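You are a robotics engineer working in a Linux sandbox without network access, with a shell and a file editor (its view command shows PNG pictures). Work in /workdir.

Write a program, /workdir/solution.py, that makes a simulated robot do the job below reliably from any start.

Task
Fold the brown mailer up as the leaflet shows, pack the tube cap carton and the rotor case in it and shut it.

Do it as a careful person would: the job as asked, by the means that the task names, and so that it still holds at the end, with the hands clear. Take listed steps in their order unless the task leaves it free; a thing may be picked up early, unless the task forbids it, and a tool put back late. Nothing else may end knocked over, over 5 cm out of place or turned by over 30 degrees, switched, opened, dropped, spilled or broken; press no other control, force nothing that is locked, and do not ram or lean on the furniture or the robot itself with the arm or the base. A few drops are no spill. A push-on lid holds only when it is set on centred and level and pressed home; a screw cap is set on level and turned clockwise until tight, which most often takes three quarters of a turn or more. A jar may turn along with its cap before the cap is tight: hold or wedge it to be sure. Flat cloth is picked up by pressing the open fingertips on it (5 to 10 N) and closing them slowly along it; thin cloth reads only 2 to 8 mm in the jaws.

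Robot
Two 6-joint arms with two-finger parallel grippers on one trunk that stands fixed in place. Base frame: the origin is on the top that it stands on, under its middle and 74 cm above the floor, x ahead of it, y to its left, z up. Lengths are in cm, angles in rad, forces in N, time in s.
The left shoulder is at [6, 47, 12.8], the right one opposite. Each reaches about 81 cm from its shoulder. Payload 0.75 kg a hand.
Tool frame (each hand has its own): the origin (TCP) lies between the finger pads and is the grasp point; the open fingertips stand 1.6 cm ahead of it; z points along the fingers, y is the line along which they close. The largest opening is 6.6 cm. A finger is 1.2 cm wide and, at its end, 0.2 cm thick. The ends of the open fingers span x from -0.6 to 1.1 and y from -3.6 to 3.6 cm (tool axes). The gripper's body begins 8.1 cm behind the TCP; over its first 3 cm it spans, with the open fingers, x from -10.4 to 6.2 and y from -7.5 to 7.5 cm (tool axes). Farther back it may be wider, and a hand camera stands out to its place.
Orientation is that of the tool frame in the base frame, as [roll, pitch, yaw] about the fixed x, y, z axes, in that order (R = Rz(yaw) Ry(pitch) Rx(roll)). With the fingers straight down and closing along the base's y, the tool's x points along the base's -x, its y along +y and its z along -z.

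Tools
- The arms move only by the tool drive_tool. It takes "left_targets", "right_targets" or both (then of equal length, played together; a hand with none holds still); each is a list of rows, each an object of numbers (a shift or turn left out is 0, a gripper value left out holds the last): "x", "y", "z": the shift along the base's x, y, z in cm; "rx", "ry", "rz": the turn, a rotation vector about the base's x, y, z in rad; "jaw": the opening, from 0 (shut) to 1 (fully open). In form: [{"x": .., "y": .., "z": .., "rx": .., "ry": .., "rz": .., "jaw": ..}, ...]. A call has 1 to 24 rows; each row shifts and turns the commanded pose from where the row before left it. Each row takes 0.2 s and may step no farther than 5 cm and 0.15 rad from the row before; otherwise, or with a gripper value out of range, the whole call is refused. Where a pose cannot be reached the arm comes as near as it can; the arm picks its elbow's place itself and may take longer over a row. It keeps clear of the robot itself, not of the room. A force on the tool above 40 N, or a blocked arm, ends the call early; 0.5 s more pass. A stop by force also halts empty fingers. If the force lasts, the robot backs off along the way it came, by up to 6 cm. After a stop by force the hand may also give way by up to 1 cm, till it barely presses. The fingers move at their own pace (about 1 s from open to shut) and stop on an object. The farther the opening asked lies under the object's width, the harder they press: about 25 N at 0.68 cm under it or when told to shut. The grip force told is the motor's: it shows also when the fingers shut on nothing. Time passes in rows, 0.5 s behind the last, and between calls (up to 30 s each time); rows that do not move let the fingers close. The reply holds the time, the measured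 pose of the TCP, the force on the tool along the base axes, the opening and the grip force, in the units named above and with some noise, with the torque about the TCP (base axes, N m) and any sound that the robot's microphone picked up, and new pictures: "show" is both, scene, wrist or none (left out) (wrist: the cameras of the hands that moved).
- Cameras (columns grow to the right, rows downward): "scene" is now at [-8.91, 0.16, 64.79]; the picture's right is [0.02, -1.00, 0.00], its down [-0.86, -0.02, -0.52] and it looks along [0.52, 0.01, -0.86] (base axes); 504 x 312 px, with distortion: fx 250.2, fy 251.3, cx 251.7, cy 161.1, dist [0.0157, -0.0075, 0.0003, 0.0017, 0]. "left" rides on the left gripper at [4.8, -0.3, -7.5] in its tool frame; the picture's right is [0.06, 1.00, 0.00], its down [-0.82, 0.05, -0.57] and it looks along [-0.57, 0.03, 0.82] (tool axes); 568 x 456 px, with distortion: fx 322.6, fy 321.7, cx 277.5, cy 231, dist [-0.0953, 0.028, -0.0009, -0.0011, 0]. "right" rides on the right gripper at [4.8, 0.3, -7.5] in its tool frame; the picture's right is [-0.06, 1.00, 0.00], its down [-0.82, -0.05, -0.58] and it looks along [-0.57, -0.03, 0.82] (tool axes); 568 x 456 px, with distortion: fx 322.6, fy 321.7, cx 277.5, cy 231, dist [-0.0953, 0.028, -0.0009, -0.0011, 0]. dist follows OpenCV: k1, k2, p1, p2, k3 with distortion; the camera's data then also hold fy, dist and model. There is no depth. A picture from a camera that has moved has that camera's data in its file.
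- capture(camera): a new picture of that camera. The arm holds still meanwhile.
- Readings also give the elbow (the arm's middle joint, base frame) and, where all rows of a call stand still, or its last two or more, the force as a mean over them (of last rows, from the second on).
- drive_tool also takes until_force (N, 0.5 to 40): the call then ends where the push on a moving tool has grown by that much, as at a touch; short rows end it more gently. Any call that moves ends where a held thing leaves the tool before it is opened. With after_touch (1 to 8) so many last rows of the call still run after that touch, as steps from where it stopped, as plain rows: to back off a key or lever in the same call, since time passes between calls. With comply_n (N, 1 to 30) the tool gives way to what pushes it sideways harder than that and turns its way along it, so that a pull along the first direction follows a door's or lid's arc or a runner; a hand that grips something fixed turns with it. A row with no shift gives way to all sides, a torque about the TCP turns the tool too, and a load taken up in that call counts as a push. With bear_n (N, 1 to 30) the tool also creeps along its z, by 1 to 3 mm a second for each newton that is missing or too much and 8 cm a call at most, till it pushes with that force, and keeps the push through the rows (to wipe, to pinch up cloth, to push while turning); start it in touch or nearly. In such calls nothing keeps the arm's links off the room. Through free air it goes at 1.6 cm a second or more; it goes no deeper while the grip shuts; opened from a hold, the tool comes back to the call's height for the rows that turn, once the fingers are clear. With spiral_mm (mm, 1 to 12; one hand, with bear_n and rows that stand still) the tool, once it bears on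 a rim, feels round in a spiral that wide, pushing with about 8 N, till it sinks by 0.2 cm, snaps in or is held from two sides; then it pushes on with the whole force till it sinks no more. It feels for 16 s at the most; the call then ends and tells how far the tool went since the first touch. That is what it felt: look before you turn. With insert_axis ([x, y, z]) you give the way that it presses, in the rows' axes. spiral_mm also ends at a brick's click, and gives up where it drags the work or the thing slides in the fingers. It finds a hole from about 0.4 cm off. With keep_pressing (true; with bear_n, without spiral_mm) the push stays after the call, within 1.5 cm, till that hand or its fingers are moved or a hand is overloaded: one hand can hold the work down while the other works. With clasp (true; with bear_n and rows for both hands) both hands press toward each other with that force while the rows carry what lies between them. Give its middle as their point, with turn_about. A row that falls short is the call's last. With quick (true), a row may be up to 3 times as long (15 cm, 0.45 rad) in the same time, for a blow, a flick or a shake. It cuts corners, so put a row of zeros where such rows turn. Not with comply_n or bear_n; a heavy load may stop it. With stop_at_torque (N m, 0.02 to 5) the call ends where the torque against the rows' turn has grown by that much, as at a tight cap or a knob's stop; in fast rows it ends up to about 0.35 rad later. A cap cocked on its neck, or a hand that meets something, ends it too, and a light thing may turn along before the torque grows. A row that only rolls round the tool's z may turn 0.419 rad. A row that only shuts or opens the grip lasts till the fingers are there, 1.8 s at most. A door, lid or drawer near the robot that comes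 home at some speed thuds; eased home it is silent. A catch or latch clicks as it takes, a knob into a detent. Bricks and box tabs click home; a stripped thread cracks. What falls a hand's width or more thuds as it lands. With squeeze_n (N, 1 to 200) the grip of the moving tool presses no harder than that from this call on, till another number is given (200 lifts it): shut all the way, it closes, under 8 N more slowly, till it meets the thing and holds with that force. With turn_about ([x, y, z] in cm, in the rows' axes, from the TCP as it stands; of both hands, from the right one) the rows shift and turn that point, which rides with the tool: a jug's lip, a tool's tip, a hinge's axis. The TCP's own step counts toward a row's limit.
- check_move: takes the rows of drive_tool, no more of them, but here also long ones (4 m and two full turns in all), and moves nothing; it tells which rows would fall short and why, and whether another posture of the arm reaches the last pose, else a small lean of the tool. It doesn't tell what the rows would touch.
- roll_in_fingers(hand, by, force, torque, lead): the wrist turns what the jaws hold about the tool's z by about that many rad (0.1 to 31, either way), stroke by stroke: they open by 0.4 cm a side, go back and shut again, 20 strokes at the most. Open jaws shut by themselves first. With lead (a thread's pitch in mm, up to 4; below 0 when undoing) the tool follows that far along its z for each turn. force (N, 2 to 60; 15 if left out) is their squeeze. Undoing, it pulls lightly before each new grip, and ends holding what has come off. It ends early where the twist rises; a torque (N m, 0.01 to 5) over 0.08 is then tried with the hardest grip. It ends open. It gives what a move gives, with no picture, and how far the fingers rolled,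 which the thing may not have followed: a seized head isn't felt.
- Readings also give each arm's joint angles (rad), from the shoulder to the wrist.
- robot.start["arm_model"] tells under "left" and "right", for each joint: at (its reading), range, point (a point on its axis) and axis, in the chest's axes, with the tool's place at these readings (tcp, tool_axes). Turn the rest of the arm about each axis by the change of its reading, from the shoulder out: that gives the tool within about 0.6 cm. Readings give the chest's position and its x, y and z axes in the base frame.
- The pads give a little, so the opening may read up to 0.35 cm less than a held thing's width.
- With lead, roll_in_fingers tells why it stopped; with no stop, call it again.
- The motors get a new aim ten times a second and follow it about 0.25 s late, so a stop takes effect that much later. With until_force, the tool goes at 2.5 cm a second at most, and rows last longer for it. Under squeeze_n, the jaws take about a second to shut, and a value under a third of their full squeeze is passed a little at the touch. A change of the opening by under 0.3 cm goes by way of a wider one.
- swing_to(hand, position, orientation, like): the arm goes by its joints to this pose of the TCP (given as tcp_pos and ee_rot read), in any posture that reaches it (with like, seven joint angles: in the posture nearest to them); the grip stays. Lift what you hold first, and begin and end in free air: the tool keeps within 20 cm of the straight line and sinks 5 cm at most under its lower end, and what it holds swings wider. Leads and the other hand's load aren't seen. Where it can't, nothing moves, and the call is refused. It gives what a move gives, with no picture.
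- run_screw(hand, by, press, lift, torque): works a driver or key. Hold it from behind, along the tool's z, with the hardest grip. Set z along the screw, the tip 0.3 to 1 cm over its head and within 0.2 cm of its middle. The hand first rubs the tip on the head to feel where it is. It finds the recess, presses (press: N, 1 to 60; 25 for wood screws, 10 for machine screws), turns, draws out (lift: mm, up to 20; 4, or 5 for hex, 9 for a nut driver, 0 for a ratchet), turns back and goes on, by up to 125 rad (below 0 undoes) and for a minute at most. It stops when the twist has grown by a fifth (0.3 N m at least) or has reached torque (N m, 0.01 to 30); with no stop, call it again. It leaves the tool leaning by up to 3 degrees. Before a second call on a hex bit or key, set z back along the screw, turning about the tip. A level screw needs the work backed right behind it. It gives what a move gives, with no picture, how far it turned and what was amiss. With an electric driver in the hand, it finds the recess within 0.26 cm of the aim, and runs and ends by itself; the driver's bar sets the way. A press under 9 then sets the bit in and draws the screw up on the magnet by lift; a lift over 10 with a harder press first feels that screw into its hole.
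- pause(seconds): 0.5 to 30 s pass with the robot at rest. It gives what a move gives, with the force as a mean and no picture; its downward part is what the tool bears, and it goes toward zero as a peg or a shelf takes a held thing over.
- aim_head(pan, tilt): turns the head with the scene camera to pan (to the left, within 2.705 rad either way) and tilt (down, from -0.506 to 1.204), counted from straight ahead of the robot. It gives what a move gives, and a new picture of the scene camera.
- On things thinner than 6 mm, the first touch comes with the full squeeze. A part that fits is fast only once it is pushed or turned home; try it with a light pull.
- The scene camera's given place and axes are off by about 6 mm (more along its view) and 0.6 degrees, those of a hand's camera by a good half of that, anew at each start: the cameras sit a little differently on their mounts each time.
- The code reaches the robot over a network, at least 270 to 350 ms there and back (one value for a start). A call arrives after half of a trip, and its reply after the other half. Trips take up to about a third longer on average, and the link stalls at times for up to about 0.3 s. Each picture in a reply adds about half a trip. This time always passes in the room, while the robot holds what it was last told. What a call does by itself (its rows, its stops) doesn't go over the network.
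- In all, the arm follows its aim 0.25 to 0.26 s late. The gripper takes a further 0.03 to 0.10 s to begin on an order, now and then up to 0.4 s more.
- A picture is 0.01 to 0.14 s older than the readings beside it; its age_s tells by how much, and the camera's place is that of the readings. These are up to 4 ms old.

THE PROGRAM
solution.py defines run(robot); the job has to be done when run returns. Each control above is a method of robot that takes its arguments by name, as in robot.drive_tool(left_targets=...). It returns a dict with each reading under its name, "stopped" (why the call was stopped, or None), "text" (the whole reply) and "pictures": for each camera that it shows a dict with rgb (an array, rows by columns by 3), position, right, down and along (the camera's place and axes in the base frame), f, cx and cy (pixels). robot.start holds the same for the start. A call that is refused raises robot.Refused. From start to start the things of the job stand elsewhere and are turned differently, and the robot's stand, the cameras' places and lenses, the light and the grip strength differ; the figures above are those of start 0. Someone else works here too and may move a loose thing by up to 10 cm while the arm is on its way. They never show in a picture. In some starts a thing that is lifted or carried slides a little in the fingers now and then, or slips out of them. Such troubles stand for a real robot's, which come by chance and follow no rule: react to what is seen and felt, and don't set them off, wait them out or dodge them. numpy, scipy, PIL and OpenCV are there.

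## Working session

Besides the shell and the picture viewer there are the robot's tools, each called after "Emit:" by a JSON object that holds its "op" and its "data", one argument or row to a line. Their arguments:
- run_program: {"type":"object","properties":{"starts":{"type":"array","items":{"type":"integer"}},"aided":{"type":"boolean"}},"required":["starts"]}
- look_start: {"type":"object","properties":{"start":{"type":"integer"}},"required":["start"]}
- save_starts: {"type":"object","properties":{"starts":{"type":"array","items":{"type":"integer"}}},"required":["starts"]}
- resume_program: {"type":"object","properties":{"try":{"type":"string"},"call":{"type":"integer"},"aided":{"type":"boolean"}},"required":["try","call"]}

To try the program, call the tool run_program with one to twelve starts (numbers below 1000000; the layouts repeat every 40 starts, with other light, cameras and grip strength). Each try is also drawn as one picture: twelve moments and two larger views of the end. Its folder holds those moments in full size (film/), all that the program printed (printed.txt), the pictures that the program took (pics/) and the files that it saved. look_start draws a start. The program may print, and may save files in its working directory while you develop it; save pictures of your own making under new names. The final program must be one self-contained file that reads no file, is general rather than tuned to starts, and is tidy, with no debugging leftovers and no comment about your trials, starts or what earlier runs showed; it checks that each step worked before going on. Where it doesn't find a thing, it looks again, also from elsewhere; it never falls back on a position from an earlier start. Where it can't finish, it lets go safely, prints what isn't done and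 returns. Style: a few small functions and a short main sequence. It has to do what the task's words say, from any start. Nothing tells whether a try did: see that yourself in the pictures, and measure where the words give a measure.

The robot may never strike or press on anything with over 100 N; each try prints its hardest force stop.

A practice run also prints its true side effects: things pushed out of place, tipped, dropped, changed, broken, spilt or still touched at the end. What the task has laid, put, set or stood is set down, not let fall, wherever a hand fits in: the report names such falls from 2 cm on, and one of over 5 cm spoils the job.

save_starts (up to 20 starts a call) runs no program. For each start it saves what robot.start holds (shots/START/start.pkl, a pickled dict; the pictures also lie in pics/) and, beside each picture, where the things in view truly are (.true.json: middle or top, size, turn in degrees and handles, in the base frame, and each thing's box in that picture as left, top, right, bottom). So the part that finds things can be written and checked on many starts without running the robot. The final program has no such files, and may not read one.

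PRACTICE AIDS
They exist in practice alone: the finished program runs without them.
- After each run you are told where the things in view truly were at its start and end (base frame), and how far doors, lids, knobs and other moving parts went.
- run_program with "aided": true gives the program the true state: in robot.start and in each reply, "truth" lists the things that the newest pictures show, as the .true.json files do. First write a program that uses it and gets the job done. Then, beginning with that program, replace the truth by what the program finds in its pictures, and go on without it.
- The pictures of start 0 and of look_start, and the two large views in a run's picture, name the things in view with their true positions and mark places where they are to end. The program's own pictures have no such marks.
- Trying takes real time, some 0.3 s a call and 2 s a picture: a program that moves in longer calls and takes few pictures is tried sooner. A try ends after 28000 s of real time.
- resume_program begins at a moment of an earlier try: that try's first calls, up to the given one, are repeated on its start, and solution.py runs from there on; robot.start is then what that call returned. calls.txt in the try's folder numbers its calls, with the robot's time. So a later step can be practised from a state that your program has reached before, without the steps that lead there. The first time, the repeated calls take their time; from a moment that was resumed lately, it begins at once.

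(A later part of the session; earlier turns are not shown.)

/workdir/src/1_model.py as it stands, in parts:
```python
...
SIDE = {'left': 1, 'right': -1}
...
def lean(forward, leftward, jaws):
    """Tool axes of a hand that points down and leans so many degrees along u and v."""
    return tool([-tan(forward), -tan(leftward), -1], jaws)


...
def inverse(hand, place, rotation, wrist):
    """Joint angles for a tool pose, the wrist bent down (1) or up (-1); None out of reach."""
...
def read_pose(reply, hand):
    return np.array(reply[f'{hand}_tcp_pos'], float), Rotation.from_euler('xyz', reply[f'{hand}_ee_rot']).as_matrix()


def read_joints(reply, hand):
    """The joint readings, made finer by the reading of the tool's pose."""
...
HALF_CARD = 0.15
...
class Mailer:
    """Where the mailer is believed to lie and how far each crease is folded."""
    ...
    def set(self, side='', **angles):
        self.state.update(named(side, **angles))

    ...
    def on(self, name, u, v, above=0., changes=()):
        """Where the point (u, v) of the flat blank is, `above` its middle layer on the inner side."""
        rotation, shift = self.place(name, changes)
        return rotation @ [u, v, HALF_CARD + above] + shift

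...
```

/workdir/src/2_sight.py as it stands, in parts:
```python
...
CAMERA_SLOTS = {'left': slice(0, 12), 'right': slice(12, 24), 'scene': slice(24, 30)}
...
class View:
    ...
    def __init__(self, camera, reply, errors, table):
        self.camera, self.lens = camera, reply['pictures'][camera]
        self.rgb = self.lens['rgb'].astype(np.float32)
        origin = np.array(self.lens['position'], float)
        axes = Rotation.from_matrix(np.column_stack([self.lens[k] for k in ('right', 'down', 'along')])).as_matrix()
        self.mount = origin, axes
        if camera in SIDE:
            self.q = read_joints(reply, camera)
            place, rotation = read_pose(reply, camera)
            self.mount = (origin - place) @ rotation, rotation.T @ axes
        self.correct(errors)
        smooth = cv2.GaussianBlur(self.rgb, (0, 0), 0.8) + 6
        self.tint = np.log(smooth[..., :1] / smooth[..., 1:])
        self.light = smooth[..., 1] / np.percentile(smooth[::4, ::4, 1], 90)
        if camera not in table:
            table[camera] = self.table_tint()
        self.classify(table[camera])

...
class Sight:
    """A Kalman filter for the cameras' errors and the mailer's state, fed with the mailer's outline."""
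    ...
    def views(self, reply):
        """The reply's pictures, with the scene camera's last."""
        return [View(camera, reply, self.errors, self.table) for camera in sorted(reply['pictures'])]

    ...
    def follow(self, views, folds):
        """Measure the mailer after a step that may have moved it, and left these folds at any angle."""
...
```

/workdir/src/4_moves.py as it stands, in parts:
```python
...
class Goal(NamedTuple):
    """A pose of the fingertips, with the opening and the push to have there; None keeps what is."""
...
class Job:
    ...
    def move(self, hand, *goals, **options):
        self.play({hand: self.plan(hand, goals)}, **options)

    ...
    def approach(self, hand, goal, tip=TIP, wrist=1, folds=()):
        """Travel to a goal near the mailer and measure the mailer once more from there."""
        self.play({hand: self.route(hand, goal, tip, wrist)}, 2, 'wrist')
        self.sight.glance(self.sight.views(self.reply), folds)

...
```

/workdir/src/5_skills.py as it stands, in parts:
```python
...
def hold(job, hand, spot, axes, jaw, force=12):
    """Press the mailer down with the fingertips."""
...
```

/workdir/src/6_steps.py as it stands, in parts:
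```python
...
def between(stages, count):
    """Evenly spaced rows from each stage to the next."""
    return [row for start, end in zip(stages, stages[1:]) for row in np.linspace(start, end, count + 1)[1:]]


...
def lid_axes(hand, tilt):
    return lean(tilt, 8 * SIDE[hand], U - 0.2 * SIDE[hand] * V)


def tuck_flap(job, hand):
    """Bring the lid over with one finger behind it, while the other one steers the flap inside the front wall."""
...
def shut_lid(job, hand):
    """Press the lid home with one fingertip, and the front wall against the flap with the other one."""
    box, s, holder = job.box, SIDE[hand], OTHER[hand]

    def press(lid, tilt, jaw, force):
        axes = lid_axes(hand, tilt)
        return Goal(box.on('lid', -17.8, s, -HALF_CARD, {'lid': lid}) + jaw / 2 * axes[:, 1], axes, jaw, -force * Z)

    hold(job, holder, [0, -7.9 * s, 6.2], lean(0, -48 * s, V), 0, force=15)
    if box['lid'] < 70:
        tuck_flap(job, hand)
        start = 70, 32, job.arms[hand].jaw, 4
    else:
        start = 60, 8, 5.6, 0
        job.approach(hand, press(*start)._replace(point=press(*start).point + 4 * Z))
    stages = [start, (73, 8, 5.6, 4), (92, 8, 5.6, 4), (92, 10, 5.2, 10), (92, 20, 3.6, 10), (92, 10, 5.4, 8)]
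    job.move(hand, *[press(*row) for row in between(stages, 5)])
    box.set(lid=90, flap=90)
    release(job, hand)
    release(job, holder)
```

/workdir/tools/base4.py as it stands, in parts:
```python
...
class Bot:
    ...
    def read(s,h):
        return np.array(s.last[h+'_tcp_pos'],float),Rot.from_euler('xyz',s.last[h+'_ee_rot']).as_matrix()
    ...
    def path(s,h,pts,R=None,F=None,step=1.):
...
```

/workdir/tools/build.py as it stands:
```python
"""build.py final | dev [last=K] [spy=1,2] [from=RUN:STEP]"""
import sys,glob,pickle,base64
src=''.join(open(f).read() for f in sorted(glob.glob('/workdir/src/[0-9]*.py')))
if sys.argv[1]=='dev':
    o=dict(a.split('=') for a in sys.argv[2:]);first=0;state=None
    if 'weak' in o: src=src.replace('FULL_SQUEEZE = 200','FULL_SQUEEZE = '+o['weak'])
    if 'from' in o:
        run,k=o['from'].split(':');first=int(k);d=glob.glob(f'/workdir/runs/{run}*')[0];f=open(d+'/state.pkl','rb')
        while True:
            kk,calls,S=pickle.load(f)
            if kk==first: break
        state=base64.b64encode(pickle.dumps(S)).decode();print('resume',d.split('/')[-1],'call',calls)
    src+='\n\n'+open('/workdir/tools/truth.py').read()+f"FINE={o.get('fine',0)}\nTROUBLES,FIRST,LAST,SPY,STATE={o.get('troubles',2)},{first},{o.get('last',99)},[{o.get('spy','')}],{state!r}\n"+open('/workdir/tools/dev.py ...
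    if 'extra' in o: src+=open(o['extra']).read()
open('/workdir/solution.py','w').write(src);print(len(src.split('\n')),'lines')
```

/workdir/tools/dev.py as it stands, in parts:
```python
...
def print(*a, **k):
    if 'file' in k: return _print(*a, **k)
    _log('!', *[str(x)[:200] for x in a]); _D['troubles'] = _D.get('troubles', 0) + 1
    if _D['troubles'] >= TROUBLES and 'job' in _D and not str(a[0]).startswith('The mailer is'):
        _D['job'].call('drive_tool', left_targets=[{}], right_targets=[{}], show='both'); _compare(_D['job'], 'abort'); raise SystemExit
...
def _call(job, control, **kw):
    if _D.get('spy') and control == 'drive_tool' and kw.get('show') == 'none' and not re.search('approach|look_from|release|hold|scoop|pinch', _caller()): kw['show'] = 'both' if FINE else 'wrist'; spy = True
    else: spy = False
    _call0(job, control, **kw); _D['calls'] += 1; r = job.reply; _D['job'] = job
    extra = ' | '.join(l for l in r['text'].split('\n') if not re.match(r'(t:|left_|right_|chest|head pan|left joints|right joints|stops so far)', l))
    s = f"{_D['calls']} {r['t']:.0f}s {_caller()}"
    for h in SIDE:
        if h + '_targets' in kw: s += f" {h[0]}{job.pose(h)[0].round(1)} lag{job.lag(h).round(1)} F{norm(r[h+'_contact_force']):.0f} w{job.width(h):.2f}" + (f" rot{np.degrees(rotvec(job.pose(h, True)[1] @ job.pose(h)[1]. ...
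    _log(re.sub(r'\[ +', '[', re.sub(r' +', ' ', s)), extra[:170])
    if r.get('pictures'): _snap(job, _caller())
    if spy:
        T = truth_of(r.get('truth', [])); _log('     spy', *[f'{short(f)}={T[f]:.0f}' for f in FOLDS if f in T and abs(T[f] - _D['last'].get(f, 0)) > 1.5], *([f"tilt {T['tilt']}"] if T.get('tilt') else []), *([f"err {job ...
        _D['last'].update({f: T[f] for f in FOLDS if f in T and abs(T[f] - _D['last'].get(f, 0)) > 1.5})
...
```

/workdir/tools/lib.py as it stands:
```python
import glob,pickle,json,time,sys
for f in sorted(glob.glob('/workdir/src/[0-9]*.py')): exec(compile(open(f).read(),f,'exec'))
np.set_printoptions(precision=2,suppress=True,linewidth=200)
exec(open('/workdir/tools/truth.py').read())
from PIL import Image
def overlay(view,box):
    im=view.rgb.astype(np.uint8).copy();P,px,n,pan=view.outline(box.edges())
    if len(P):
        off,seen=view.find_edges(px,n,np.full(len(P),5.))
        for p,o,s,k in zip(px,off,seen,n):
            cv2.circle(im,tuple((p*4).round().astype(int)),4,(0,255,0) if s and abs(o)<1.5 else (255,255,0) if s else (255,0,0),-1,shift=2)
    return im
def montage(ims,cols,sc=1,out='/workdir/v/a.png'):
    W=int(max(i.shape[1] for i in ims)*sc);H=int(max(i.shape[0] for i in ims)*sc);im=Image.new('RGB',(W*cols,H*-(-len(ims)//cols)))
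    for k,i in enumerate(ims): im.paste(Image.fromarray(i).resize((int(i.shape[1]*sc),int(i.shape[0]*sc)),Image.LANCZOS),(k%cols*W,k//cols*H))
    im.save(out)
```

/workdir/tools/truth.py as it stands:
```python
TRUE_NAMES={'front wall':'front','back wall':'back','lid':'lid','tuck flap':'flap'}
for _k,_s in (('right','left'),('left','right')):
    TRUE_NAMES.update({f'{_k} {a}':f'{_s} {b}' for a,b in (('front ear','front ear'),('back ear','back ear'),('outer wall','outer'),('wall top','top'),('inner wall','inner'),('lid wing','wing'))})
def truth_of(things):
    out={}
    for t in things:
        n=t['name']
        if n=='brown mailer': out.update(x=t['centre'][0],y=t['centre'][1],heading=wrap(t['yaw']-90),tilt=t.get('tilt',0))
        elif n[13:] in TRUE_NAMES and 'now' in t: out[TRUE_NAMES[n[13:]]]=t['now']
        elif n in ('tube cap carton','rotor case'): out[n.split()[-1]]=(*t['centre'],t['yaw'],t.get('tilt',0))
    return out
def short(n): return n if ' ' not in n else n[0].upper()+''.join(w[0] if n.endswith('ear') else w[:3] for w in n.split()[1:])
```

```bash
cd /workdir && cat > /tmp/fw.py <<'EOF'
import pickle,glob,sys
import numpy as np
def wrap(d): return (d+180)%360-180
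exec(open('/workdir/tools/truth.py').read())
for d in sorted(glob.glob('/workdir/runs/07[89]_*')+glob.glob('/workdir/runs/08[023]_*')):
    out=[]
    for f in sorted(glob.glob(d+'/snap*.pkl'))[-40:]:
        S=pickle.load(open(f,'rb'))
        T=truth_of(S['reply'].get('truth',[]))
        if 'front' in T and T.get('right outer',0)>80 or T.get('lid',0)>50:
            s=f"{T.get('front',0):.1f}/{T.get('lid',0):.0f}"
            if not out or out[-1]!=s: out.append(s)
    print(d[-11:],' '.join(out[-16:]))
EOF
python3 /tmp/fw.py 2>&1 | tail -n 40; grep -A14 "== 17" runs/083_start74/log.txt | cut -c1-190
```

```text
078_start60 
078_start61 
078_start62 91.2/72 91.2/70 91.2/72 91.2/73 91.2/82 91.3/87 91.3/88 91.3/54 91.2/54 91.2/72 91.2/71 91.2/74 91.2/83 91.3/87 91.3/90 91.3/55
078_start64 
078_start65 83.2/-27 89.1/0 89.3/-27 89.5/0 89.8/-28 90.8/0 91.2/0 90.8/-30 90.9/0 90.8/53 90.8/61 90.8/73 89.1/80 89.1/97
078_start66 91.2/63 91.2/68 91.2/69 91.2/80 91.3/86 91.3/87 91.3/55 91.2/55 91.2/67 91.2/68 91.2/69 91.2/70 91.2/80 91.3/85 91.3/87 91.3/55
078_start67 
078_start68 91.1/88 91.1/54 91.0/54 91.0/70 91.0/73 91.0/81 91.0/85 91.1/86 91.2/54 91.2/71 91.2/68 91.2/71 91.1/80 91.3/87 91.3/88 91.3/54
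078_start69 84.9/-28 89.2/0 89.4/-26 89.5/0 89.8/-26 89.9/-27 90.0/0 90.5/-28
078_start70 
078_start71 
078_start73 90.7/66 90.7/71 90.6/77 90.6/78 90.6/54 87.3/53 87.2/53 87.3/51 87.2/60 87.2/64 87.2/70 87.2/71 87.2/80 87.2/83 87.3/86 87.3/54
079_start40 85.0/-29 90.1/0 90.3/-26 90.5/0 90.6/-26 91.2/0 91.1/0 90.5/-30 90.5/53 90.4/61 90.4/71 89.1/91 89.1/90
079_start41 
079_start42 
079_start44 83.5/-27 89.5/0 89.7/-26 89.8/0 89.9/-26 89.9/0 90.4/0 90.4/-30 90.3/52 90.3/65 90.3/72 83.2/91 83.2/80
079_start55 83.7/-29 89.7/0 89.9/-24 90.1/0 90.3/-25 90.7/0 90.4/-30 90.3/58 90.3/70 89.1/91
079_start72 90.7/58 90.7/69 90.7/76 90.7/86 90.8/51 90.7/17 90.7/41 90.7/18 90.7/10 90.7/24 90.7/47 90.7/62 90.7/74 90.7/80 90.8/86 90.9/51
079_start74 84.9/-25 89.6/0 89.8/-22 89.9/0 90.0/0 90.4/0 90.7/0 90.4/-29
079_start75 83.7/-26 89.1/0 89.4/-24 89.8/0 90.3/0 90.2/-29 90.2/0 90.0/-30 90.0/18 90.0/39 90.0/47 89.9/60 89.9/69 89.9/71 89.1/91
079_start76 90.7/74 90.6/78 90.6/79 90.6/78 90.6/46 90.6/3 90.5/-16 90.5/-7 90.5/-2 90.4/5 90.4/28 90.4/49 90.4/58 90.4/72 90.4/78 89.2/95
079_start77 84.7/-28 90.2/0 90.4/-23 90.4/0 90.7/-24 90.0/0 90.2/0 90.6/-30 90.5/-30 90.5/61 90.5/69 90.5/68 89.1/90 89.1/91 89.0/90
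079_start78 82.8/-26 90.1/0 90.4/-26 90.4/0 90.5/0 90.4/0 90.5/0 90.3/-30 90.2/50 90.2/64 90.2/71 84.9/91
079_start79 
080_start74 
082_start41 83.6/-26 89.3/0 89.5/-25 89.8/0 90.2/-26 90.4/0 90.3/-30 90.2/-30 90.2/51 90.2/65 90.2/73 85.7/88 85.8/91 89.1/91
082_start42 
082_start43 84.3/-26 89.7/0 90.0/-26 90.1/0 90.4/-27 90.7/0 90.6/0 90.3/-31 90.2/51 90.2/63 90.2/71 89.9/71 85.1/87 85.1/91 89.1/91
082_start44 84.1/-26 89.9/0 90.1/-24 90.1/0 90.4/-24 90.2/0 90.3/0 90.3/-29 90.3/-28 90.2/63 90.2/72 85.1/88 85.1/91 89.1/91
082_start46 83.6/-29 89.8/0 89.9/-25 90.2/0 90.5/-25 90.6/0 90.8/0 90.8/-30 90.7/-30 90.7/64 90.6/70 89.3/86 89.1/91
082_start48 84.4/-27 90.0/0 90.2/-24 90.2/0 90.3/-25 91.1/0 91.0/-31 90.9/62 90.9/71 87.2/86 87.2/91 89.1/91
082_start50 83.8/-27 89.4/0 89.6/-25 89.8/0 90.2/0 90.4/0 89.8/-31 89.7/58 89.7/68 89.7/69 89.2/87 89.1/91
082_start51 83.3/-26 89.3/0 89.5/-27 89.5/0 90.6/0 89.7/0 90.2/0 90.5/-30 90.4/62 90.4/68 85.9/83 85.9/91 89.1/91
082_start52 83.2/-27 89.8/0 90.0/-26 90.1/0 90.1/-26 90.0/-30 90.7/0 91.2/0 90.6/-30 90.5/53 90.5/64 90.5/70 88.3/86 88.3/91 89.1/91
082_start53 84.2/-29 90.2/0 90.5/-27 90.6/0 91.1/-28 91.1/0 90.5/-30 90.4/50 90.4/65 89.9/74 88.7/74 85.0/92 85.0/91 89.1/91
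082_start72 83.4/-28 89.9/0 90.0/-26 90.1/0 90.4/0 90.8/0 90.8/-30 90.7/60 90.7/70 89.5/84 89.1/91 89.1/81 89.0/81 89.0/82 89.0/91 89.1/91
082_start79 83.2/-26 89.8/0 90.0/-24 90.2/0 90.3/-24 90.4/0 90.3/-30 90.2/51 90.2/65 90.2/71 86.2/87 86.2/91 89.1/91
083_start74 90.4/-29 90.3/51 90.3/64 90.3/72 85.2/87 85.2/91 89.1/91
== 17 shut_lid right from call 323 t=1038 clock 10:11:02
324 1041s approach<hold l[0.8 12. 16. ] lag[0. 0. 0.1] F2 w0.00 
325 1044s approach<hold l[0. 7.9 13.2] lag[0. 0. -0.] F1 w0.00 
   #85 glance 0.80 at 26.8,-0.5,0 agree 0.80 clear 61 err 0.58,-0.50,-0.8 lid=-29(+2) Linn=86(+4)
326 1047s hold<shut_lid l[-0. 7.9 6.2] lag[0. -0.2 0.1] F14 w0.00 
327 1048s hold<shut_lid l[-0. 7.9 6.2] lag[0. -0.1 0.1] F24 w0.00 
328 1051s approach<tuck_flap r[-0.6 -14.4 20.5] lag[0.1 0. 0.1] F4 w4.59 
329 1053s approach<tuck_flap r[-4.7 -8.4 21.8] lag[0.1 0.1 -0. ] F5 w4.59 
330 1056s approach<tuck_flap r[-10.7 -2.9 23. ] lag[0. -0. -0.] F6 w4.59 
331 1057s approach<tuck_flap r[-11.5 -2.3 23.2] lag[0.1 -0. 0. ] F6 w4.59 
   #86 glance 0.87 at 26.8,-0.2,0 agree 0.87 clear 48 err 0.65,-0.23,-0.9 Ltop=95(-5) Linn=84(+6)
332 1060s tuck_flap<shut_lid r[-7.6 -1.4 17.6] lag[-0.2 0.1 0.1] F6 w4.59 
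     spy back=88 lid=-11 flap=65
333 1063s tuck_flap<shut_lid r[-1.7 -1.5 15.2] lag[-0. 0.1 0.2] F3 w4.98 
     spy lid=21 flap=75
```

Emit:
{"op": "save_starts", "data": {
  "starts": [98]
}}

```text
shots/98: start.pkl, pics/000_scene.true.json, pics/000_right.true.json, pics/000_left.true.json
```

```bash
cd /workdir && cat src/7_packing.py | sed -n 1,160p; sed -n 1,58p src/6_steps.py; ls runs/084_start98/pics | grep png | head -n 30 | tr '\n' ' '
```

```text
# ---------------------------------------------------------------- picking and packing

SEARCH_POSES = [LOOKOUT, (22, 32, 27, 0, -10, 0), (26, 22, 24, 0, 10, 100), (14, 20, 26, 0, -10, 180)]
BERTHS = np.array([9, 13.4, 13.4])  # how near to each of the COLUMNS the fingers can come
ITEM_SQUEEZE = 15


def find_items(job, *names):
    """These items' poses (x, y, z of the foot, heading), looked for from one place after another."""
    best = dict.fromkeys(names, (0, None))
    for pose in SEARCH_POSES:
        for view in job.look_from(*pose):
            best = {name: max(best[name], spot_item(view, name), key=lambda found: found[0]) for name in names}
        if all(score > 0.65 for score, _ in best.values()):
            break
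    for name, (score, _) in best.items():
        if score < 0.45:
            raise Trouble(f'the {name} was not found')
    return [place for _, place in best.values()]


def item_grip(place, rise=0.):
    """The fingertips' point and axes, in the base frame, for holding an item at this pose."""
    return place[:3] + (0.65 + rise) * Z, turn(Z, place[3]) @ lean(15, 0, V)


def room(hand, place):
    """How much room the robot's own columns leave the hand at this grip; it needs least when it leans away."""
    point, axes = item_grip(place)
    if any(inverse(hand, point + rise * Z - axes @ TIP, axes, 1) is None for rise in (0, 9)):
        return -np.inf
    away = place[:2] - COLUMNS
    return np.min(norm(away, axis=1) - BERTHS - abs(wrap(place[3] - bearing(away))).clip(max=70) / 10)


def look_closely(job, hand, name, place, over):
    """The item's exact pose, as the hand sees it from above the pose `over`."""
    job.play({hand: job.route(hand, job.fixed(*item_grip(over, 9)))}, 2, 'wrist')
    score, place = spot_item(job.sight.views(job.reply)[0], name, place)
    if score < 0.45:
        raise Trouble(f'the {name} is not where it was')
    return place


def pull_clear(job, hand, name, place):
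    """Slide an item away from the nearest column, with the fingertips on the far corner of its top."""
    column, berth = min(zip(COLUMNS, BERTHS), key=lambda pair: norm(place[:2] - pair[0]))

    def on_top(pulled):
        corners = grid([-1, 1], [-1, 1]) * (SIZES[name][:2] / 2 - 1.2) @ turn(Z, place[3])[:2, :2].T
        corner = max(place[:2] + corners - column, key=norm)
        return np.r_[column + unit(corner) * (max(norm(corner), berth - 1.5) + pulled), 0, bearing(corner)]

    place = look_closely(job, hand, name, place, on_top(0))
    start, end = (job.fixed(*item_grip(on_top(pulled), 1.15), jaw=0.8) for pulled in (0, 7))
    job.move(hand, start._replace(point=start.point + 7 * Z), Goal(start.point + Z),
             Goal(start.point, force=-4 * Z, stride=0.3), Goal(end.point, force=-4 * Z, stride=0.8))
    release(job, hand)


def bear(job, hand, name, plan, wait=0):
    """Run a plan with an item in the hand, and make sure that it is still there."""
    job.play({hand: plan}, wait, stops=0)
    if job.width(hand) < SIZES[name][1] - 0.8:
        raise Trouble(f'the {name} slipped out of the {hand} hand')


def pick(job, name, place):
    """Lift the item by its long sides. Returns the hand and the pose at which the item lay."""
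    hand = 'left' if place[1] > 0 else 'right'
    for _ in range(3):
        headings = sorted(wrap(place[3] + np.array([0, 180])), key=abs)
        place = max((np.r_[place[:3], heading] for heading in headings), key=lambda grip: min(room(hand, grip), 0))
        if room(hand, place) >= 0:
            break
        pull_clear(job, hand, name, place)
        place, = find_items(job, name)
    place = look_closely(job, hand, name, place, place)
    grip = job.fixed(*item_grip(place))
    job.move(hand, grip._replace(point=grip.point + 3.5 * Z), grip._replace(stride=0.8), wait=0)
    job.grip(hand, SIZES[name][1] - 0.6, SIZES[name][1] + 0.4, squeeze=ITEM_SQUEEZE)
    bear(job, hand, name, job.plan(hand, [Goal(grip.point + 3 * Z, stride=0.8)]))
    return hand, place


def carry_low(job, hand, name, place):
    bear(job, hand, name, job.route(hand, job.fixed(*item_grip(place, 3), jaw=0)))


def put(job, hand, name, place, over=3):
    """Lower the held item onto this pose from `over` cm above it, and let go if it gets there."""
    grip = job.fixed(*item_grip(place), jaw=0)
    above = grip._replace(point=grip.point + over * Z)
    bear(job, hand, name, job.plan(hand, [above, Goal(grip.point + Z, stride=1.2),
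                                          Goal(grip.point, force=-3 * Z, stride=0.3)]), wait=1)
    if job.lag(hand)[2] > 0.9:
        bear(job, hand, name, job.plan(hand, [above]))
        return False
    job.move(hand, Goal(job.pose(hand, measured=True)[0]), Goal(jaw=job.width(hand) + 0.8), wait=2)
    job.move(hand, Goal(grip.point + 3 * Z, stride=1), Goal(grip.point + 11 * Z), wait=2, show='wrist',
             squeeze_n=FULL_SQUEEZE)
    return True


def swept(box):
    """Points (x, y) that the blank's edge passes on its way to the station and beyond it."""
    start = np.array([box['x'], box['y'], wrap(box['heading'])])
    turned = [[min(start[0], 14), 0, np.clip(start[2], -64, 64)]] if abs(start[2]) > 64 else []
    ghost, points = Mailer(), [[LIFTING_X - 16.5, 21, 0]]
    for x, y, heading in between([start, *turned, [FLAT_X, 0, 0], [LIFTING_X, 0, 0]], 8):
        ghost.set(x=x, y=y, heading=heading)
        points += [edge[0][::3] for edge in ghost.edges()]
    return np.vstack(points)[:, :2]


def make_room(job):
    """Set aside the items that lie where the blank or the hands have to pass."""
    places, way = find_items(job, *SIZES), swept(job.box)
    for i, name in enumerate(SIZES):
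        place, other = places[i], places[1 - i]
        if norm(way - place[:2], axis=1).min() < 6.5:
            spots = grid(np.arange(0., 27), np.sign(place[1]) * np.arange(20., 39))
            gaps = [norm(spots[:, None] - points, axis=2).min(1) - least
                    for points, least in ((way, 8.5), (COLUMNS, 21.5), (other[None, :2], 11))]
            best = np.argmax(np.min(gaps, axis=0).clip(max=0) - 0.02 * norm(spots - place[:2], axis=1))
            hand, _ = pick(job, name, place)
            places[i] = np.r_[spots[best], 0, 0]
            carry_low(job, hand, name, places[i])
            if not put(job, hand, name, places[i]):
                raise Trouble(f'the {name} could not be set aside')
            job.survey()


def pack(job, name):
    """Lay the item lengthwise on the mailer's floor, beside the other one."""
    box, (place,) = job.box, find_items(job, name)
    u, v, _ = box.from_base(place[:3])
    if abs(u) < 4 and abs(v) < 6:
        job.packed[name] = np.sign(v)
        return
    hand, origin = pick(job, name, place)
    side = -sum(job.packed.values()) or SIDE[hand]
    inside = np.r_[box.to_base([-0.3, side * (5.6 - 0.63 * SIZES[name][1]), 0.3]), box['heading']]
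    beside = np.r_[box.to_base([1, 16 * SIDE[hand], 0]), box['heading']]
    rise = [Goal(box.from_base(beside[:3]) + 8.3 * Z)]
    bear(job, hand, name, job.plan(hand, [Goal(job.pose(hand)[0] + max(0, 10 - origin[0]) * U)]))
    carry_low(job, hand, name, beside)
    bear(job, hand, name, job.plan(hand, rise))
    if not put(job, hand, name, inside, over=7.4):
        bear(job, hand, name, job.plan(hand, rise))
        carry_low(job, hand, name, origin)
        put(job, hand, name, origin)
        raise Trouble(f'the {name} did not go down into the mailer')
    if spot_item(job.sight.views(job.reply)[0], name, inside)[0] < 0.3:
        raise Trouble(f'the {name} is not seen in the mailer')
    job.packed[name] = side


# ---------------------------------------------------------------- the steps

FLAT_X, LIFTING_X, UPRIGHT_X = 22, 31.8, 25.5  # the mailer's middle before, while and after its lid is lifted
LOOKOUT = (29, 21, 19, 0, 30, 0)
CALIBRATION_POSES = [LOOKOUT, (25, 16, 16, -29, 35, 117), (18, 21, 12, -24, 29, 83), (15, 17, 12, 39, -9, 7),
                     (18, 18, 10, 22, 46, -124), (15, 15, 10, -27, 20, -88), (25, 22, 10, 19, 38, 134)]


def calibrate(job):
    """Find the mailer, and from its outline the true poses of the cameras and the hands."""
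    job.call('aim_head', pan=0, tilt=1.15)
    for _ in range(3):
        if job.sight.calibrate(job.look_from(*pose) for pose in CALIBRATION_POSES):
            break
    else:
        raise Trouble('the flat mailer was not found')
    for hand, arm in job.arms.items():
        arm.offsets = job.sight.errors[CAMERA_SLOTS[hand]][:6]
        arm.q = arm.q + arm.offsets
    job.survey()


def square_up(job, slack):
    """Drag the mailer to where the work on it is within reach, in strokes if it has far to turn."""
    box = job.box
    x = UPRIGHT_X if box['back'] > 45 else LIFTING_X if box['front'] > 61 else FLAT_X
    slack = 7 if box['lid'] > 20 else 1 if x == LIFTING_X else slack
    for _ in range(6):
        heading = box.state['heading'] = wrap(box['heading'])
        half_raised = any(20 < box[f'{side} outer'] < 80 for side in SIDE)
        if half_raised or max(abs(heading) / 4, abs(box['x'] - x), abs(box['y'])) < slack:
            return
        stroke, yaw = np.clip(heading, -64, 64), np.clip(heading, -32, 32) - heading
        hands = ['right'] if box.latched('left') else list(SIDE)
        for hand in hands:
            if box.latched('left'):
                pinch_front(job, hand)
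            else:
                spot = [min(0, 29.5 - max(x, box['x'])), (10 if yaw else 11.5) * SIDE[hand], 0.3]
                hold(job, hand, turn(Z, yaw) @ spot, turn(Z, yaw) @ lean(20, 20 * SIDE[hand], SIDE[hand] * U), 0, 8)
        drag(job, hands, x if stroke == heading else min(box['x'], 14), heading - stroke)
        for hand in hands:
            release(job, hand, 3 * box.latched('left'))
        job.survey()
    raise Trouble('the mailer does not come to its place')


def crease_inner_wall(job, hand):
    s = SIDE[hand]
    crease(job, hand, np.array([2.5, 20.5 * s, 0]), s * V, 5.58, -s, 47)
    job.box.set(hand, inner=20)


def crease_front_wall(job, hand):
    crease(job, hand, np.array([11.14, -3, 0]), U, 5.75, 1, 51, squeeze=10.5)
    job.box.set(front=19)
000_left.png 000_right.png 000_scene.png 001_scene.png 005_left.png 005_right.png 005_scene.png 006_left.png 006_right.png 006_scene.png 007_left.png 007_right.png 007_scene.png 008_left.png 008_right.png 008_scene.png 009_left.png 009_right.png 009_scene.png 010_left.png 010_right.png 010_scene.png 011_left.png 011_right.png 011_scene.png 014_left.png 014_right.png 014_scene.png 015_left.png 015_right.png 
```

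```bash
cd /workdir && cat > tools/rebuild.py <<'EOF'
"""Rebuild replies from the pictures of an unaided run; calibrate offline. Use: exec, then Run(folder, start)."""
import sys,glob,json,pickle,os
from PIL import Image
exec(''.join(open(f).read() for f in sorted(glob.glob('/workdir/src/[0-9]*.py'))))
class Run:
    def __init__(s,folder,start):
        s.d=folder; S=pickle.load(open(f'/workdir/shots/{start}/start.pkl','rb')); s.mount={}
        for h in SIDE:
            L=S['pictures'][h]; p,R=read_pose(S,h); A=Rotation.from_matrix(np.column_stack([L[k] for k in ('right','down','along')])).as_matrix()
            s.mount[h]=((np.array(L['position'])-p)@R, R.T@A)
        s.both=sorted(int(os.path.basename(f)[:3]) for f in glob.glob(folder+'/pics/*_scene.png') if os.path.exists(f.replace('_scene','_left')))
    def reply(s,n):
        r={'pictures':{}}
        for c in ('left','right','scene'):
            f=f'{s.d}/pics/{n:03d}_{c}'
            if not os.path.exists(f+'.png'): continue
            j=f+'.json' if os.path.exists(f+'.json') else f'{s.d}/pics/001_scene.json'
            L=json.load(open(j)); L['rgb']=np.array(Image.open(f+'.png').convert('RGB')); r['pictures'][c]=L
            if c in SIDE:
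                A=Rotation.from_matrix(np.column_stack([L[k] for k in ('right','down','along')])).as_matrix()
                R=A@s.mount[c][1].T; p=np.array(L['position'])-R@s.mount[c][0]
                q=inverse(c,p,R,1)
                if q is None: q=inverse(c,p,R,-1)
                r.update({f'{c}_tcp_pos':p,f'{c}_ee_rot':Rotation.from_matrix(R).as_euler('xyz'),f'{c}_joint angles':np.insert(q,2,0)})
        return r
    def calibrate(s):
        s.box=Mailer(); s.sight=Sight(s.box)
        return s.sight.calibrate(s.sight.views(s.reply(n)) for n in s.both[1:8])
EOF
cat > /tmp/r98.py <<'EOF'
exec(open('/workdir/tools/rebuild.py').read())
R=Run('/workdir/runs/084_start98',98); print(R.both); print(R.calibrate(), np.degrees(R.sight.errors[:6]).round(1), np.degrees(R.sight.errors[12:18]).round(1))
b=R.box
for s in SIDE: b.set(s,outer=90,top=90,inner=90,front_ear=90,back_ear=90,wing=95)
b.set(x=27,y=-.8,heading=1,front=90,back=88,lid=-28,flap=65)
def show(n): print(n,{k:round(b[k],1) for k in ('x','y','heading','front','back','lid','flap')})
R.sight.follow(R.sight.views(R.reply(366)),[]); show(366)
pickle.dump(dict(box=dict(b.state),errors=R.sight.errors,table=R.sight.table),open('/tmp/s98.pkl','wb'))
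for n in range(378,469,10):
    b.set(lid=90,flap=90); R.sight.follow(R.sight.views(R.reply(n)),['lid','front','flap']); show(n)
EOF
python3 /tmp/r98.py
```

```text
[0, 5, 6, 7, 8, 9, 10, 11, 14, 15, 28, 49, 50, 70, 71, 82, 83, 93, 103, 104, 114, 115, 125, 135, 136, 147, 157, 158, 181, 203, 225, 243, 259, 277, 290, 304, 323, 342, 343, 354, 355, 366, 378, 388, 398, 408, 418, 428, 438, 448, 458, 468]
True [ 1.7  0.1 -0.2 -3.3 -0.8  2.5] [-0.7  0.1 -0.3  2.2  1.   0.9]
366 {'x': np.float64(26.7), 'y': np.float64(-0.5), 'heading': np.float64(1.1), 'front': np.float64(90.4), 'back': np.float64(87.1), 'lid': np.float64(-28.2), 'flap': np.float64(59.8)}
378 {'x': np.float64(26.7), 'y': np.float64(-0.5), 'heading': np.float64(1.1), 'front': np.float64(85.3), 'back': np.float64(91.2), 'lid': np.float64(84.6), 'flap': np.float64(77.7)}
388 {'x': np.float64(26.7), 'y': np.float64(-0.6), 'heading': np.float64(0.9), 'front': np.float64(84.8), 'back': np.float64(90.5), 'lid': np.float64(85.2), 'flap': np.float64(88.6)}
398 {'x': np.float64(26.8), 'y': np.float64(-0.6), 'heading': np.float64(0.9), 'front': np.float64(85.0), 'back': np.float64(90.6), 'lid': np.float64(85.0), 'flap': np.float64(88.7)}
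408 {'x': np.float64(26.7), 'y': np.float64(-0.6), 'heading': np.float64(0.9), 'front': np.float64(85.0), 'back': np.float64(90.5), 'lid': np.float64(85.2), 'flap': np.float64(88.6)}
418 {'x': np.float64(26.8), 'y': np.float64(-0.7), 'heading': np.float64(0.9), 'front': np.float64(84.9), 'back': np.float64(90.8), 'lid': np.float64(84.9), 'flap': np.float64(77.1)}
428 {'x': np.float64(26.8), 'y': np.float64(-0.7), 'heading': np.float64(0.8), 'front': np.float64(85.1), 'back': np.float64(91.0), 'lid': np.float64(84.8), 'flap': np.float64(88.9)}
438 {'x': np.float64(26.9), 'y': np.float64(-0.6), 'heading': np.float64(0.9), 'front': np.float64(85.1), 'back': np.float64(91.0), 'lid': np.float64(84.7), 'flap': np.float64(88.9)}
448 {'x': np.float64(26.9), 'y': np.float64(-0.7), 'heading': np.float64(0.9), 'front': np.float64(84.8), 'back': np.float64(90.3), 'lid': np.float64(85.4), 'flap': np.float64(88.4)}
458 {'x': np.float64(26.9), 'y': np.float64(-0.8), 'heading': np.float64(0.8), 'front': np.float64(85.0), 'back': np.float64(90.1), 'lid': np.float64(85.4), 'flap': np.float64(88.5)}
468 {'x': np.float64(27.0), 'y': np.float64(-0.9), 'heading': np.float64(0.7), 'front': np.float64(84.8), 'back': np.float64(90.2), 'lid': np.float64(85.2), 'flap': np.float64(88.6)}
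```

```bash
cd /workdir && cat >> /tmp/r98.py <<'EOF'
S=pickle.load(open('/tmp/s98.pkl','rb')); r=R.reply(366)
S.update(packed={'carton':1,'case':-1},D={'n':0,'calls':330,'last':{},'step':0},arms={h:dict(offsets=S['errors'][CAMERA_SLOTS[h]][:6],q=read_joints(r,h)+S['errors'][CAMERA_SLOTS[h]][:6]) for h in SIDE})
os.makedirs('/workdir/runs/x98',exist_ok=True); pickle.dump((17,330,S),open('/workdir/runs/x98/state.pkl','wb'))
EOF
python3 /tmp/r98.py >/dev/null; python3 tools/build.py dev from=x98:17 spy=17 fine=5 troubles=1
```

```text
resume x98 call 330
1598 lines
```

Emit:
{"op": "resume_program", "data": {
  "try": "084_start98",
  "call": 330,
  "aided": true
}}

```text
start 98: the program ran to its end; ended at 1108 s after 39 calls; force stops 0; side effects: none; picture: runs/086_start98/film.png
truly, at the start (base frame, cm): brown mailer middle [24.1, -10.9, 0.2], turned 91.0 degrees; tube cap carton middle [27.3, 29.0, 0.9], turned 154.0 degrees; brown mailer inside top [23.7, -10.9, 0.3], turned 91.0 degrees; rotor case middle [27.5, -38.4, 0.9], turned -137.0 degrees; brown mailer right front ear middle [31.8, -0.4, 0.2], turned to -0.0 degrees (shut 90.0, open 0.0); brown mailer right wall top middle [23.7, 3.7, 0.2], turned to -0.0 degrees (shut 90.0, open 0.0); brown mailer right outer wall middle [23.8, 0.4, 0.2], turned to -0.0 degrees (shut 90.0, open 0.0); brown mailer right inner wall middle [23.7, 6.9, 0.2], turned to -0.0 degrees (shut 90.0, open 0.0); brown mailer front wall middle [32.2, -10.6, 0.2], turned to 0.0 degrees (shut 90.0, open 0.0); brown mailer right back ear middle [15.9, -0.8, 0.2], turned to 0.0 degrees (shut 90.0, open 0.0); brown mailer back wall middle [16.0, -11.1, 0.2], turned to -0.0 degrees (shut 90.0, open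 0.0); brown mailer left front ear middle [32.3, -20.9, 0.2], turned to -0.0 degrees (shut 90.0, open 0.0); brown mailer left outer wall middle [24.4, -22.1, 0.2], turned to -0.0 degrees (shut 90.0, open 0.0); brown mailer left wall top middle [24.5, -25.4, 0.2], turned to -0.0 degrees (shut 90.0, open 0.0); brown mailer left inner wall middle [24.5, -28.6, 0.2], turned to -0.0 degrees (shut 90.0, open 0.0); brown mailer right lid wing middle [7.8, -1.9, 0.2], turned to 0.0 degrees (shut 90.0, open 0.0)
truly, at the end (base frame, cm): brown mailer left wall top middle [27.1, -8.4, 6.1], turned to 81.0 degrees (shut 90.0, open 0.0); brown mailer right wall top middle [26.7, 7.6, 6.0], turned to 95.0 degrees (shut 90.0, open 0.0); brown mailer left outer wall middle [27.1, -8.8, 3.1], turned to 89.6 degrees (shut 90.0, open 0.0); brown mailer left front ear middle [30.2, -8.4, 3.1], turned to 89.4 degrees (shut 90.0, open 0.0); brown mailer left lid wing middle [27.0, -7.7, 3.7], turned to 89.0 degrees (shut 90.0, open 0.0); brown mailer left inner wall middle [27.1, -8.1, 3.3], turned to 98.2 degrees (shut 90.0, open 0.0); brown mailer right outer wall middle [26.7, 7.9, 3.1], turned to 89.5 degrees (shut 90.0, open 0.0); brown mailer right front ear middle [29.8, 7.7, 3.1], turned to 89.4 degrees (shut 90.0, open 0.0); brown mailer right lid wing middle [26.6, 6.8, 3.7], turned to 90.1 degrees (shut 90.0, open 0.0); brown mailer right inner wall middle [26.7, 7.2, 3.1], turned to 84.3 degrees (shut 90.0, open 0.0); brown mailer lid middle [26.9, -0.4, 5.8], turned to 91.2 degrees (shut 90.0, open 0.0); brown mailer front wall middle [32.3, -0.3, 3.1], turned to 85.1 degrees (shut 90.0, open 0.0); brown mailer back wall middle [21.8, -0.6, 3.1], turned to 91.3 degrees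 (shut 90.0, open 0.0)
truly, parts that move: brown mailer right front ear turns from 90 (shut) to 0 (open) degrees: -0 at the start, -0 to 145.4 on the way, 89.4 at the end; brown mailer right wall top turns from 90 (shut) to 0 (open) degrees: -0 at the start, -2.5 to 99.1 on the way, 95 at the end; brown mailer right outer wall turns from 90 (shut) to 0 (open) degrees: -0 at the start, -0.2 to 90.5 on the way, 89.5 at the end; brown mailer right inner wall turns from 90 (shut) to 0 (open) degrees: -0 at the start, -0 to 105.7 on the way, 84.3 at the end; brown mailer front wall turns from 90 (shut) to 0 (open) degrees: 0 at the start, 0 to 123.9 on the way, 85.1 at the end; brown mailer right back ear turns from 90 (shut) to 0 (open) degrees: 0 at the start, -4.3 to 146.2 on the way, 89.5 at the end; brown mailer back wall turns from 90 (shut) to 0 (open) degrees: -0 at the start, -0.4 to 91.3 on the way, 91.3 at the end; brown mailer left front ear turns from 90 (shut) to 0 (open) degrees: -0 at the start, -0.6 to 144.9 on the way, 89.4 at the end
```

```bash
cd /workdir && cut -c1-170 runs/086_start98/log.txt | tail -n 42; grep -A60 "== 17" runs/083_start74/log.txt | cut -c1-170 | tail -n 26; cat tools/prof.py | head -n 30
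```

```text
     spy lid=16 flap=78 err -0.3,0.1,0
346 1059s tuck_flap<shut_lid r[-0.2 -1.5 13.4] lag[-0.2 0.1 -0.1] F4 w5.28 
     spy lid=31 flap=91 err -0.3,-0.0,0
347 1061s tuck_flap<shut_lid r[0.7 -1.5 11.6] lag[0. -0.1 -0.3] F6 w5.13 
     spy lid=41 flap=104 err -0.3,-0.0,0
348 1064s tuck_flap<shut_lid r[1.1 -1.5 10.6] lag[0.1 -0.2 -0.3] F7 w4.14 
     spy lid=47 flap=115 Rfe=89 err -0.3,-0.0,0
349 1066s tuck_flap<shut_lid r[1.4 -1.5 9.6] lag[0.3 -0.2 -0.2] F8 w3.65 
     spy lid=55 flap=122 err -0.3,-0.0,0
350 1069s tuck_flap<shut_lid r[1.8 -1.5 8.5] lag[0.3 -0.3 -0.4] F8 w4.09 
     spy lid=64 err -0.3,-0.0,0
351 1071s tuck_flap<shut_lid r[2. -1.6 7.6] lag[0.4 -0.3 -0.2] F4 w4.27 
     spy lid=69 flap=116 err -0.3,-0.0,0
352 1073s tuck_flap<shut_lid r[2.1 -1.6 7.4] lag[0.4 -0.3 -0.4] F5 w4.25 
     spy lid=72 flap=118 err -0.3,-0.0,0
353 1076s shut_lid r[3.9 -0.4 7.9] lag[-0.1 -0.1 -0.4] F6 w5.59 
     spy front=85 flap=99 err -0.3,-0.0,0
354 1078s shut_lid r[4.2 -0.4 5.7] lag[-0.1 -0.1 -0.2] F10 w5.65 
     spy lid=91 flap=88 err -0.3,-0.0,0
355 1081s shut_lid r[4. -0.4 5.7] lag[-0.1 -0.1 -0.2] F14 w5.35 
     spy err -0.3,-0.0,0
356 1083s shut_lid r[3.2 -0.6 5.5] lag[0.6 -0.1 -0.1] F12 w3.56 
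     spy front=89 err -0.3,-0.0,0
357 1086s shut_lid r[4.1 -0.4 5.7] lag[-0.1 -0.2 -0.2] F6 w5.43 
     spy front=85 err -0.3,-0.0,0
358 1087s shut_lid r[4.1 -0.4 5.7] lag[-0.1 -0.2 -0.2] F3 w5.41 
     spy err -0.3,-0.0,0
359 1089s release<shut_lid r[4.6 -1.1 8.8] lag[0.1 -0. -0.1] F3 w5.39 
360 1091s release<shut_lid r[4.8 -1.3 15.4] lag[0.1 -0. -0.3] F10 w5.39 
361 1093s release<shut_lid l[0.1 7.8 6.2] lag[-0. -0. 0.1] F5 w0.00 
362 1094s release<shut_lid l[0.1 11.5 14.6] lag[-0.1 -0.1 0. ] F4 w0.00 
363 1096s look_from<survey l[0.9 14.3 16.6] lag[-0.1 -0. -0. ] F3 w6.56 r[5.6 -5. 17.6] lag[0. 0. -0.] F10 w6.60 
364 1098s look_from<survey l[2. 18.4 18.1] lag[-0.1 -0.1 0. ] F4 w6.56 r[5.6 -9.1 19.1] lag[-0. 0. -0.1] F9 w6.60 
365 1100s look_from<survey l[2.8 21.4 19. ] lag[-0.1 -0. 0. ] F3 w6.56 r[4.8 -13.3 19.9] lag[0.1 0. -0.1] F7 w6.60 
366 1102s look_from<survey l[2.8 21.4 19. ] lag[-0.1 -0. 0.1] F4 w6.56 r[3.4 -17.4 19.8] lag[0. 0.1 -0. ] F6 w6.60 
367 1104s look_from<survey l[2.8 21.4 19. ] lag[-0. -0. 0.1] F3 w6.56 r[1.9 -20.6 19. ] lag[-0. 0. -0.] F5 w6.60 
368 1105s look_from<survey l[2.8 21.4 19. ] lag[-0. -0. 0.2] F2 w6.56 r[1.9 -20.6 19. ] lag[-0. 0. -0.] F4 w6.60 
   #19 follow 0.95 at 26.7,-0.5,1 agree 0.95 clear 39 back=91 lid=91(-7) Ltop=95(-5) Linn=84(+6) Rout=90 Rtop=81(+9) Rinn=98(-8)
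! shut_lid (right): it did not take.
369 1107s print l[2.7 21.5 19. ] lag[0. -0. 0.2] F2 w6.56 r[1.9 -20.5 19. ] lag[-0. 0. -0.] F5 w6.60 
   #20 abort at 26.7,-0.5,1 lid=91(-7) Ltop=95(-5) Linn=84(+6) Rtop=81(+9) Rinn=98(-8)
== end 11:36:56
334 1066s tuck_flap<shut_lid r[0.5 -1.5 11.9] lag[0. -0. -0.1] F6 w5.08 
     spy lid=41 flap=99
335 1068s tuck_flap<shut_lid r[1.2 -1.5 10.2] lag[0. -0.2 -0.2] F8 w3.00 
     spy lid=51 flap=132
336 1070s tuck_flap<shut_lid r[1.8 -1.5 8.5] lag[-0.3 -0.2 1.4] F1 w3.70 stopped in row 2 (right hand): the held thing left the tool; the commanded pose is now the measur
     spy lid=49 flap=122
337 1073s tuck_flap<shut_lid l[-0.1 7.6 6.2] lag[0. -0.1 0.1] F26 w0.00 r[1.8 -1.5 8.4] lag[0.1 -0.3 -0.5] F4 w3.89 
     spy back=91 lid=64 flap=127
338 1076s tuck_flap<shut_lid l[-0.1 7.6 6.2] lag[0. -0.1 0.1] F27 w0.00 r[2.1 -1.6 7.4] lag[0.1 -0.3 -0.6] F4 w4.36 
     spy lid=72 flap=122
339 1080s shut_lid r[4.2 -0.4 6.6] lag[-0.5 -0.1 -0.6] F5 w5.64 
     spy front=85 lid=87 flap=92
340 1082s shut_lid r[3.9 -0.5 5.6] lag[-0.4 0. -0.2] F14 w5.08 
     spy lid=91 flap=88
341 1084s shut_lid r[3.2 -0.6 5.5] lag[0.5 0. -0.3] F11 w3.86 
     spy front=89
342 1087s release<shut_lid r[5.3 -1.2 12.4] lag[-0.2 0. -0.4] F3 w3.63 
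343 1088s release<shut_lid r[5.3 -1.2 14.9] lag[-0.3 -0. -0.3] F10 w3.63 
344 1091s release<shut_lid l[-0.1 11.3 9.7] lag[0. 0.2 -0.2] F6 w0.00 
345 1092s release<shut_lid l[-0.1 11.3 14.7] lag[0.1 0.3 -0.2] F4 w0.00 
346 1094s swing<route 
347 1098s swing<route 
348 1100s look_from<survey l[2.2 21.2 19. ] lag[0.2 0.1 -0. ] F2 w6.60 r[2.1 -20.8 19. ] lag[-0.1 0. 0. ] F1 w6.60 
   #97 follow 0.95 at 26.8,-0.4,-0 agree 0.95 clear 38 lid=91(-7) Ltop=95(-5) Linn=84(+6)
! The mailer is folded, packed and shut.
== end 10:12:38
"""prof.py RUN a-b [hand]: side profile (u,z) of true lid/flap and measured fingertips"""
exec(open('/workdir/tools/lib.py').read())
d=glob.glob(f'/workdir/runs/{sys.argv[1]}')[0];a,b=map(int,sys.argv[2].split('-'));hand=(sys.argv+['right'])[3]
T={}
for n in range(a,b+1):
    s=pickle.load(open(f'{d}/snap{n:03d}.pkl','rb'));r=s['reply'];T.update(truth_of(r['truth']))
    m=Mailer();m.state={**s['box'],**{k:v for k,v in T.items() if k in s['box']}}
    q=read_joints(r,hand)+s['errors'][CAMERA_SLOTS[hand]][:6];p,R=forward(hand,q);w=r[hand+'_grip_width']
    out=f"{n} back {m['back']:.0f}/{s['box']['back']:.0f} lid {m['lid']:.0f} flap {m['flap']:.0f} w {w:.2f} F {np.round(np.array(r[hand+'_contact_force'])@m.axes,0)}"
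    for k in (1,-1):
        t=m.from_base(p+R@[0,k*w/2,1.6])
        for pan,u0 in (('flap',-20.98),('lid',-20.98)):
            Rr,sh=m.place(pan);l=(t-sh)@Rr
            if (pan=='flap')==(k==1): out+=f" | {pan} r={abs(l[0]-u0):.1f} gap={-l[2]:.2f}"
    print(out)
```

```bash
cd /workdir && python3 - <<'EOF'
import pickle,glob
def wrap(d): return (d+180)%360-180
exec(open('/workdir/tools/truth.py').read())
for d in ('086_start98','083_start74','082_start41','082_start43','082_start44','082_start53'):
    print(d,[(T.get('front'),T.get('back'),T.get('lid')) for T in (truth_of(pickle.load(open(f,'rb'))['reply'].get('truth',[])) for f in sorted(glob.glob(f'runs/{d}/snap*.pkl'))[-(7 if '86' in d else 4):])])
p='src/6_steps.py'; s=open(p).read()
old=s[s.index("    def press(lid, tilt, jaw, force):"):s.index("    box.set(lid=90, flap=90)")]
new='''    def press(lid, tilt, jaw, down, back):
        axes = lid_axes(hand, tilt)
        point = box.on('lid', -17.8, s, -HALF_CARD, {'lid': lid}) + jaw / 2 * axes[:, 1]
        return Goal(point, axes, jaw, -down * Z - back * U)

    hold(job, holder, [0, -7.9 * s, 6.2], lean(0, -48 * s, V), 0, force=15)
    if box['lid'] < 70:
        tuck_flap(job, hand)
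        start = 70, 32, job.arms[hand].jaw, 4, 0
    else:
        start = 60, 8, 5.6, 0, 0
        job.approach(hand, press(*start)._replace(point=press(*start).point + 4 * Z))
    stages = [start, (73, 8, 5.6, 4, 0), (92, 8, 5.6, 4, 0), (92, 10, 5.2, 10, 0), (92, 20, 4, 5, 0),
              (92, 20, 3.8, 4, 7), (92, 20, 4, 4, 0), (92, 10, 5.4, 3, 0)]
    job.move(hand, *[press(*row) for row in between(stages, 5)])
'''
open(p,'w').write(s.replace(old,new))
p='tools/dev.py'; s=open(p).read()
s=s.replace("""if FINE and 'x' in T else []))""","""if FINE and 'x' in T else []), *([f"[{T.get('front')} {T.get('back')} {T.get('lid')}]"] if T.get('lid', 0) > 65 else []))""")
open(p,'w').write(s)
EOF
python3 tools/build.py dev from=x98:17 spy=17 fine=5 troubles=1
```

```text
086_start98 [(85.1, None, 91.4), (85.1, None, 91.4), (89.1, None, 91.4), (85.1, None, 91.4), (85.1, None, 91.4), (85.1, 91.3, 91.2), (85.1, 91.3, 91.2)]
083_start74 [(85.2, 91.3, 86.6), (85.2, 91.3, 91.4), (89.1, 91.3, 91.4), (89.1, 91.3, 91.2)]
082_start41 [(85.7, None, 87.8), (85.8, None, 91.4), (89.1, None, 91.4), (89.1, 91.3, 91.2)]
082_start43 [(85.1, 91.3, 87.3), (85.1, 91.3, 91.4), (89.1, 91.3, 91.2), (89.1, 91.3, 91.2)]
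082_start44 [(85.1, 91.3, 87.9), (85.1, 91.3, 91.4), (89.1, 91.3, 91.4), (89.1, 91.3, 91.3)]
082_start53 [(85.0, None, 92.1), (85.0, None, 91.4), (89.1, None, 91.4), (89.1, 91.3, 91.3)]
resume x98 call 330
1600 lines
```

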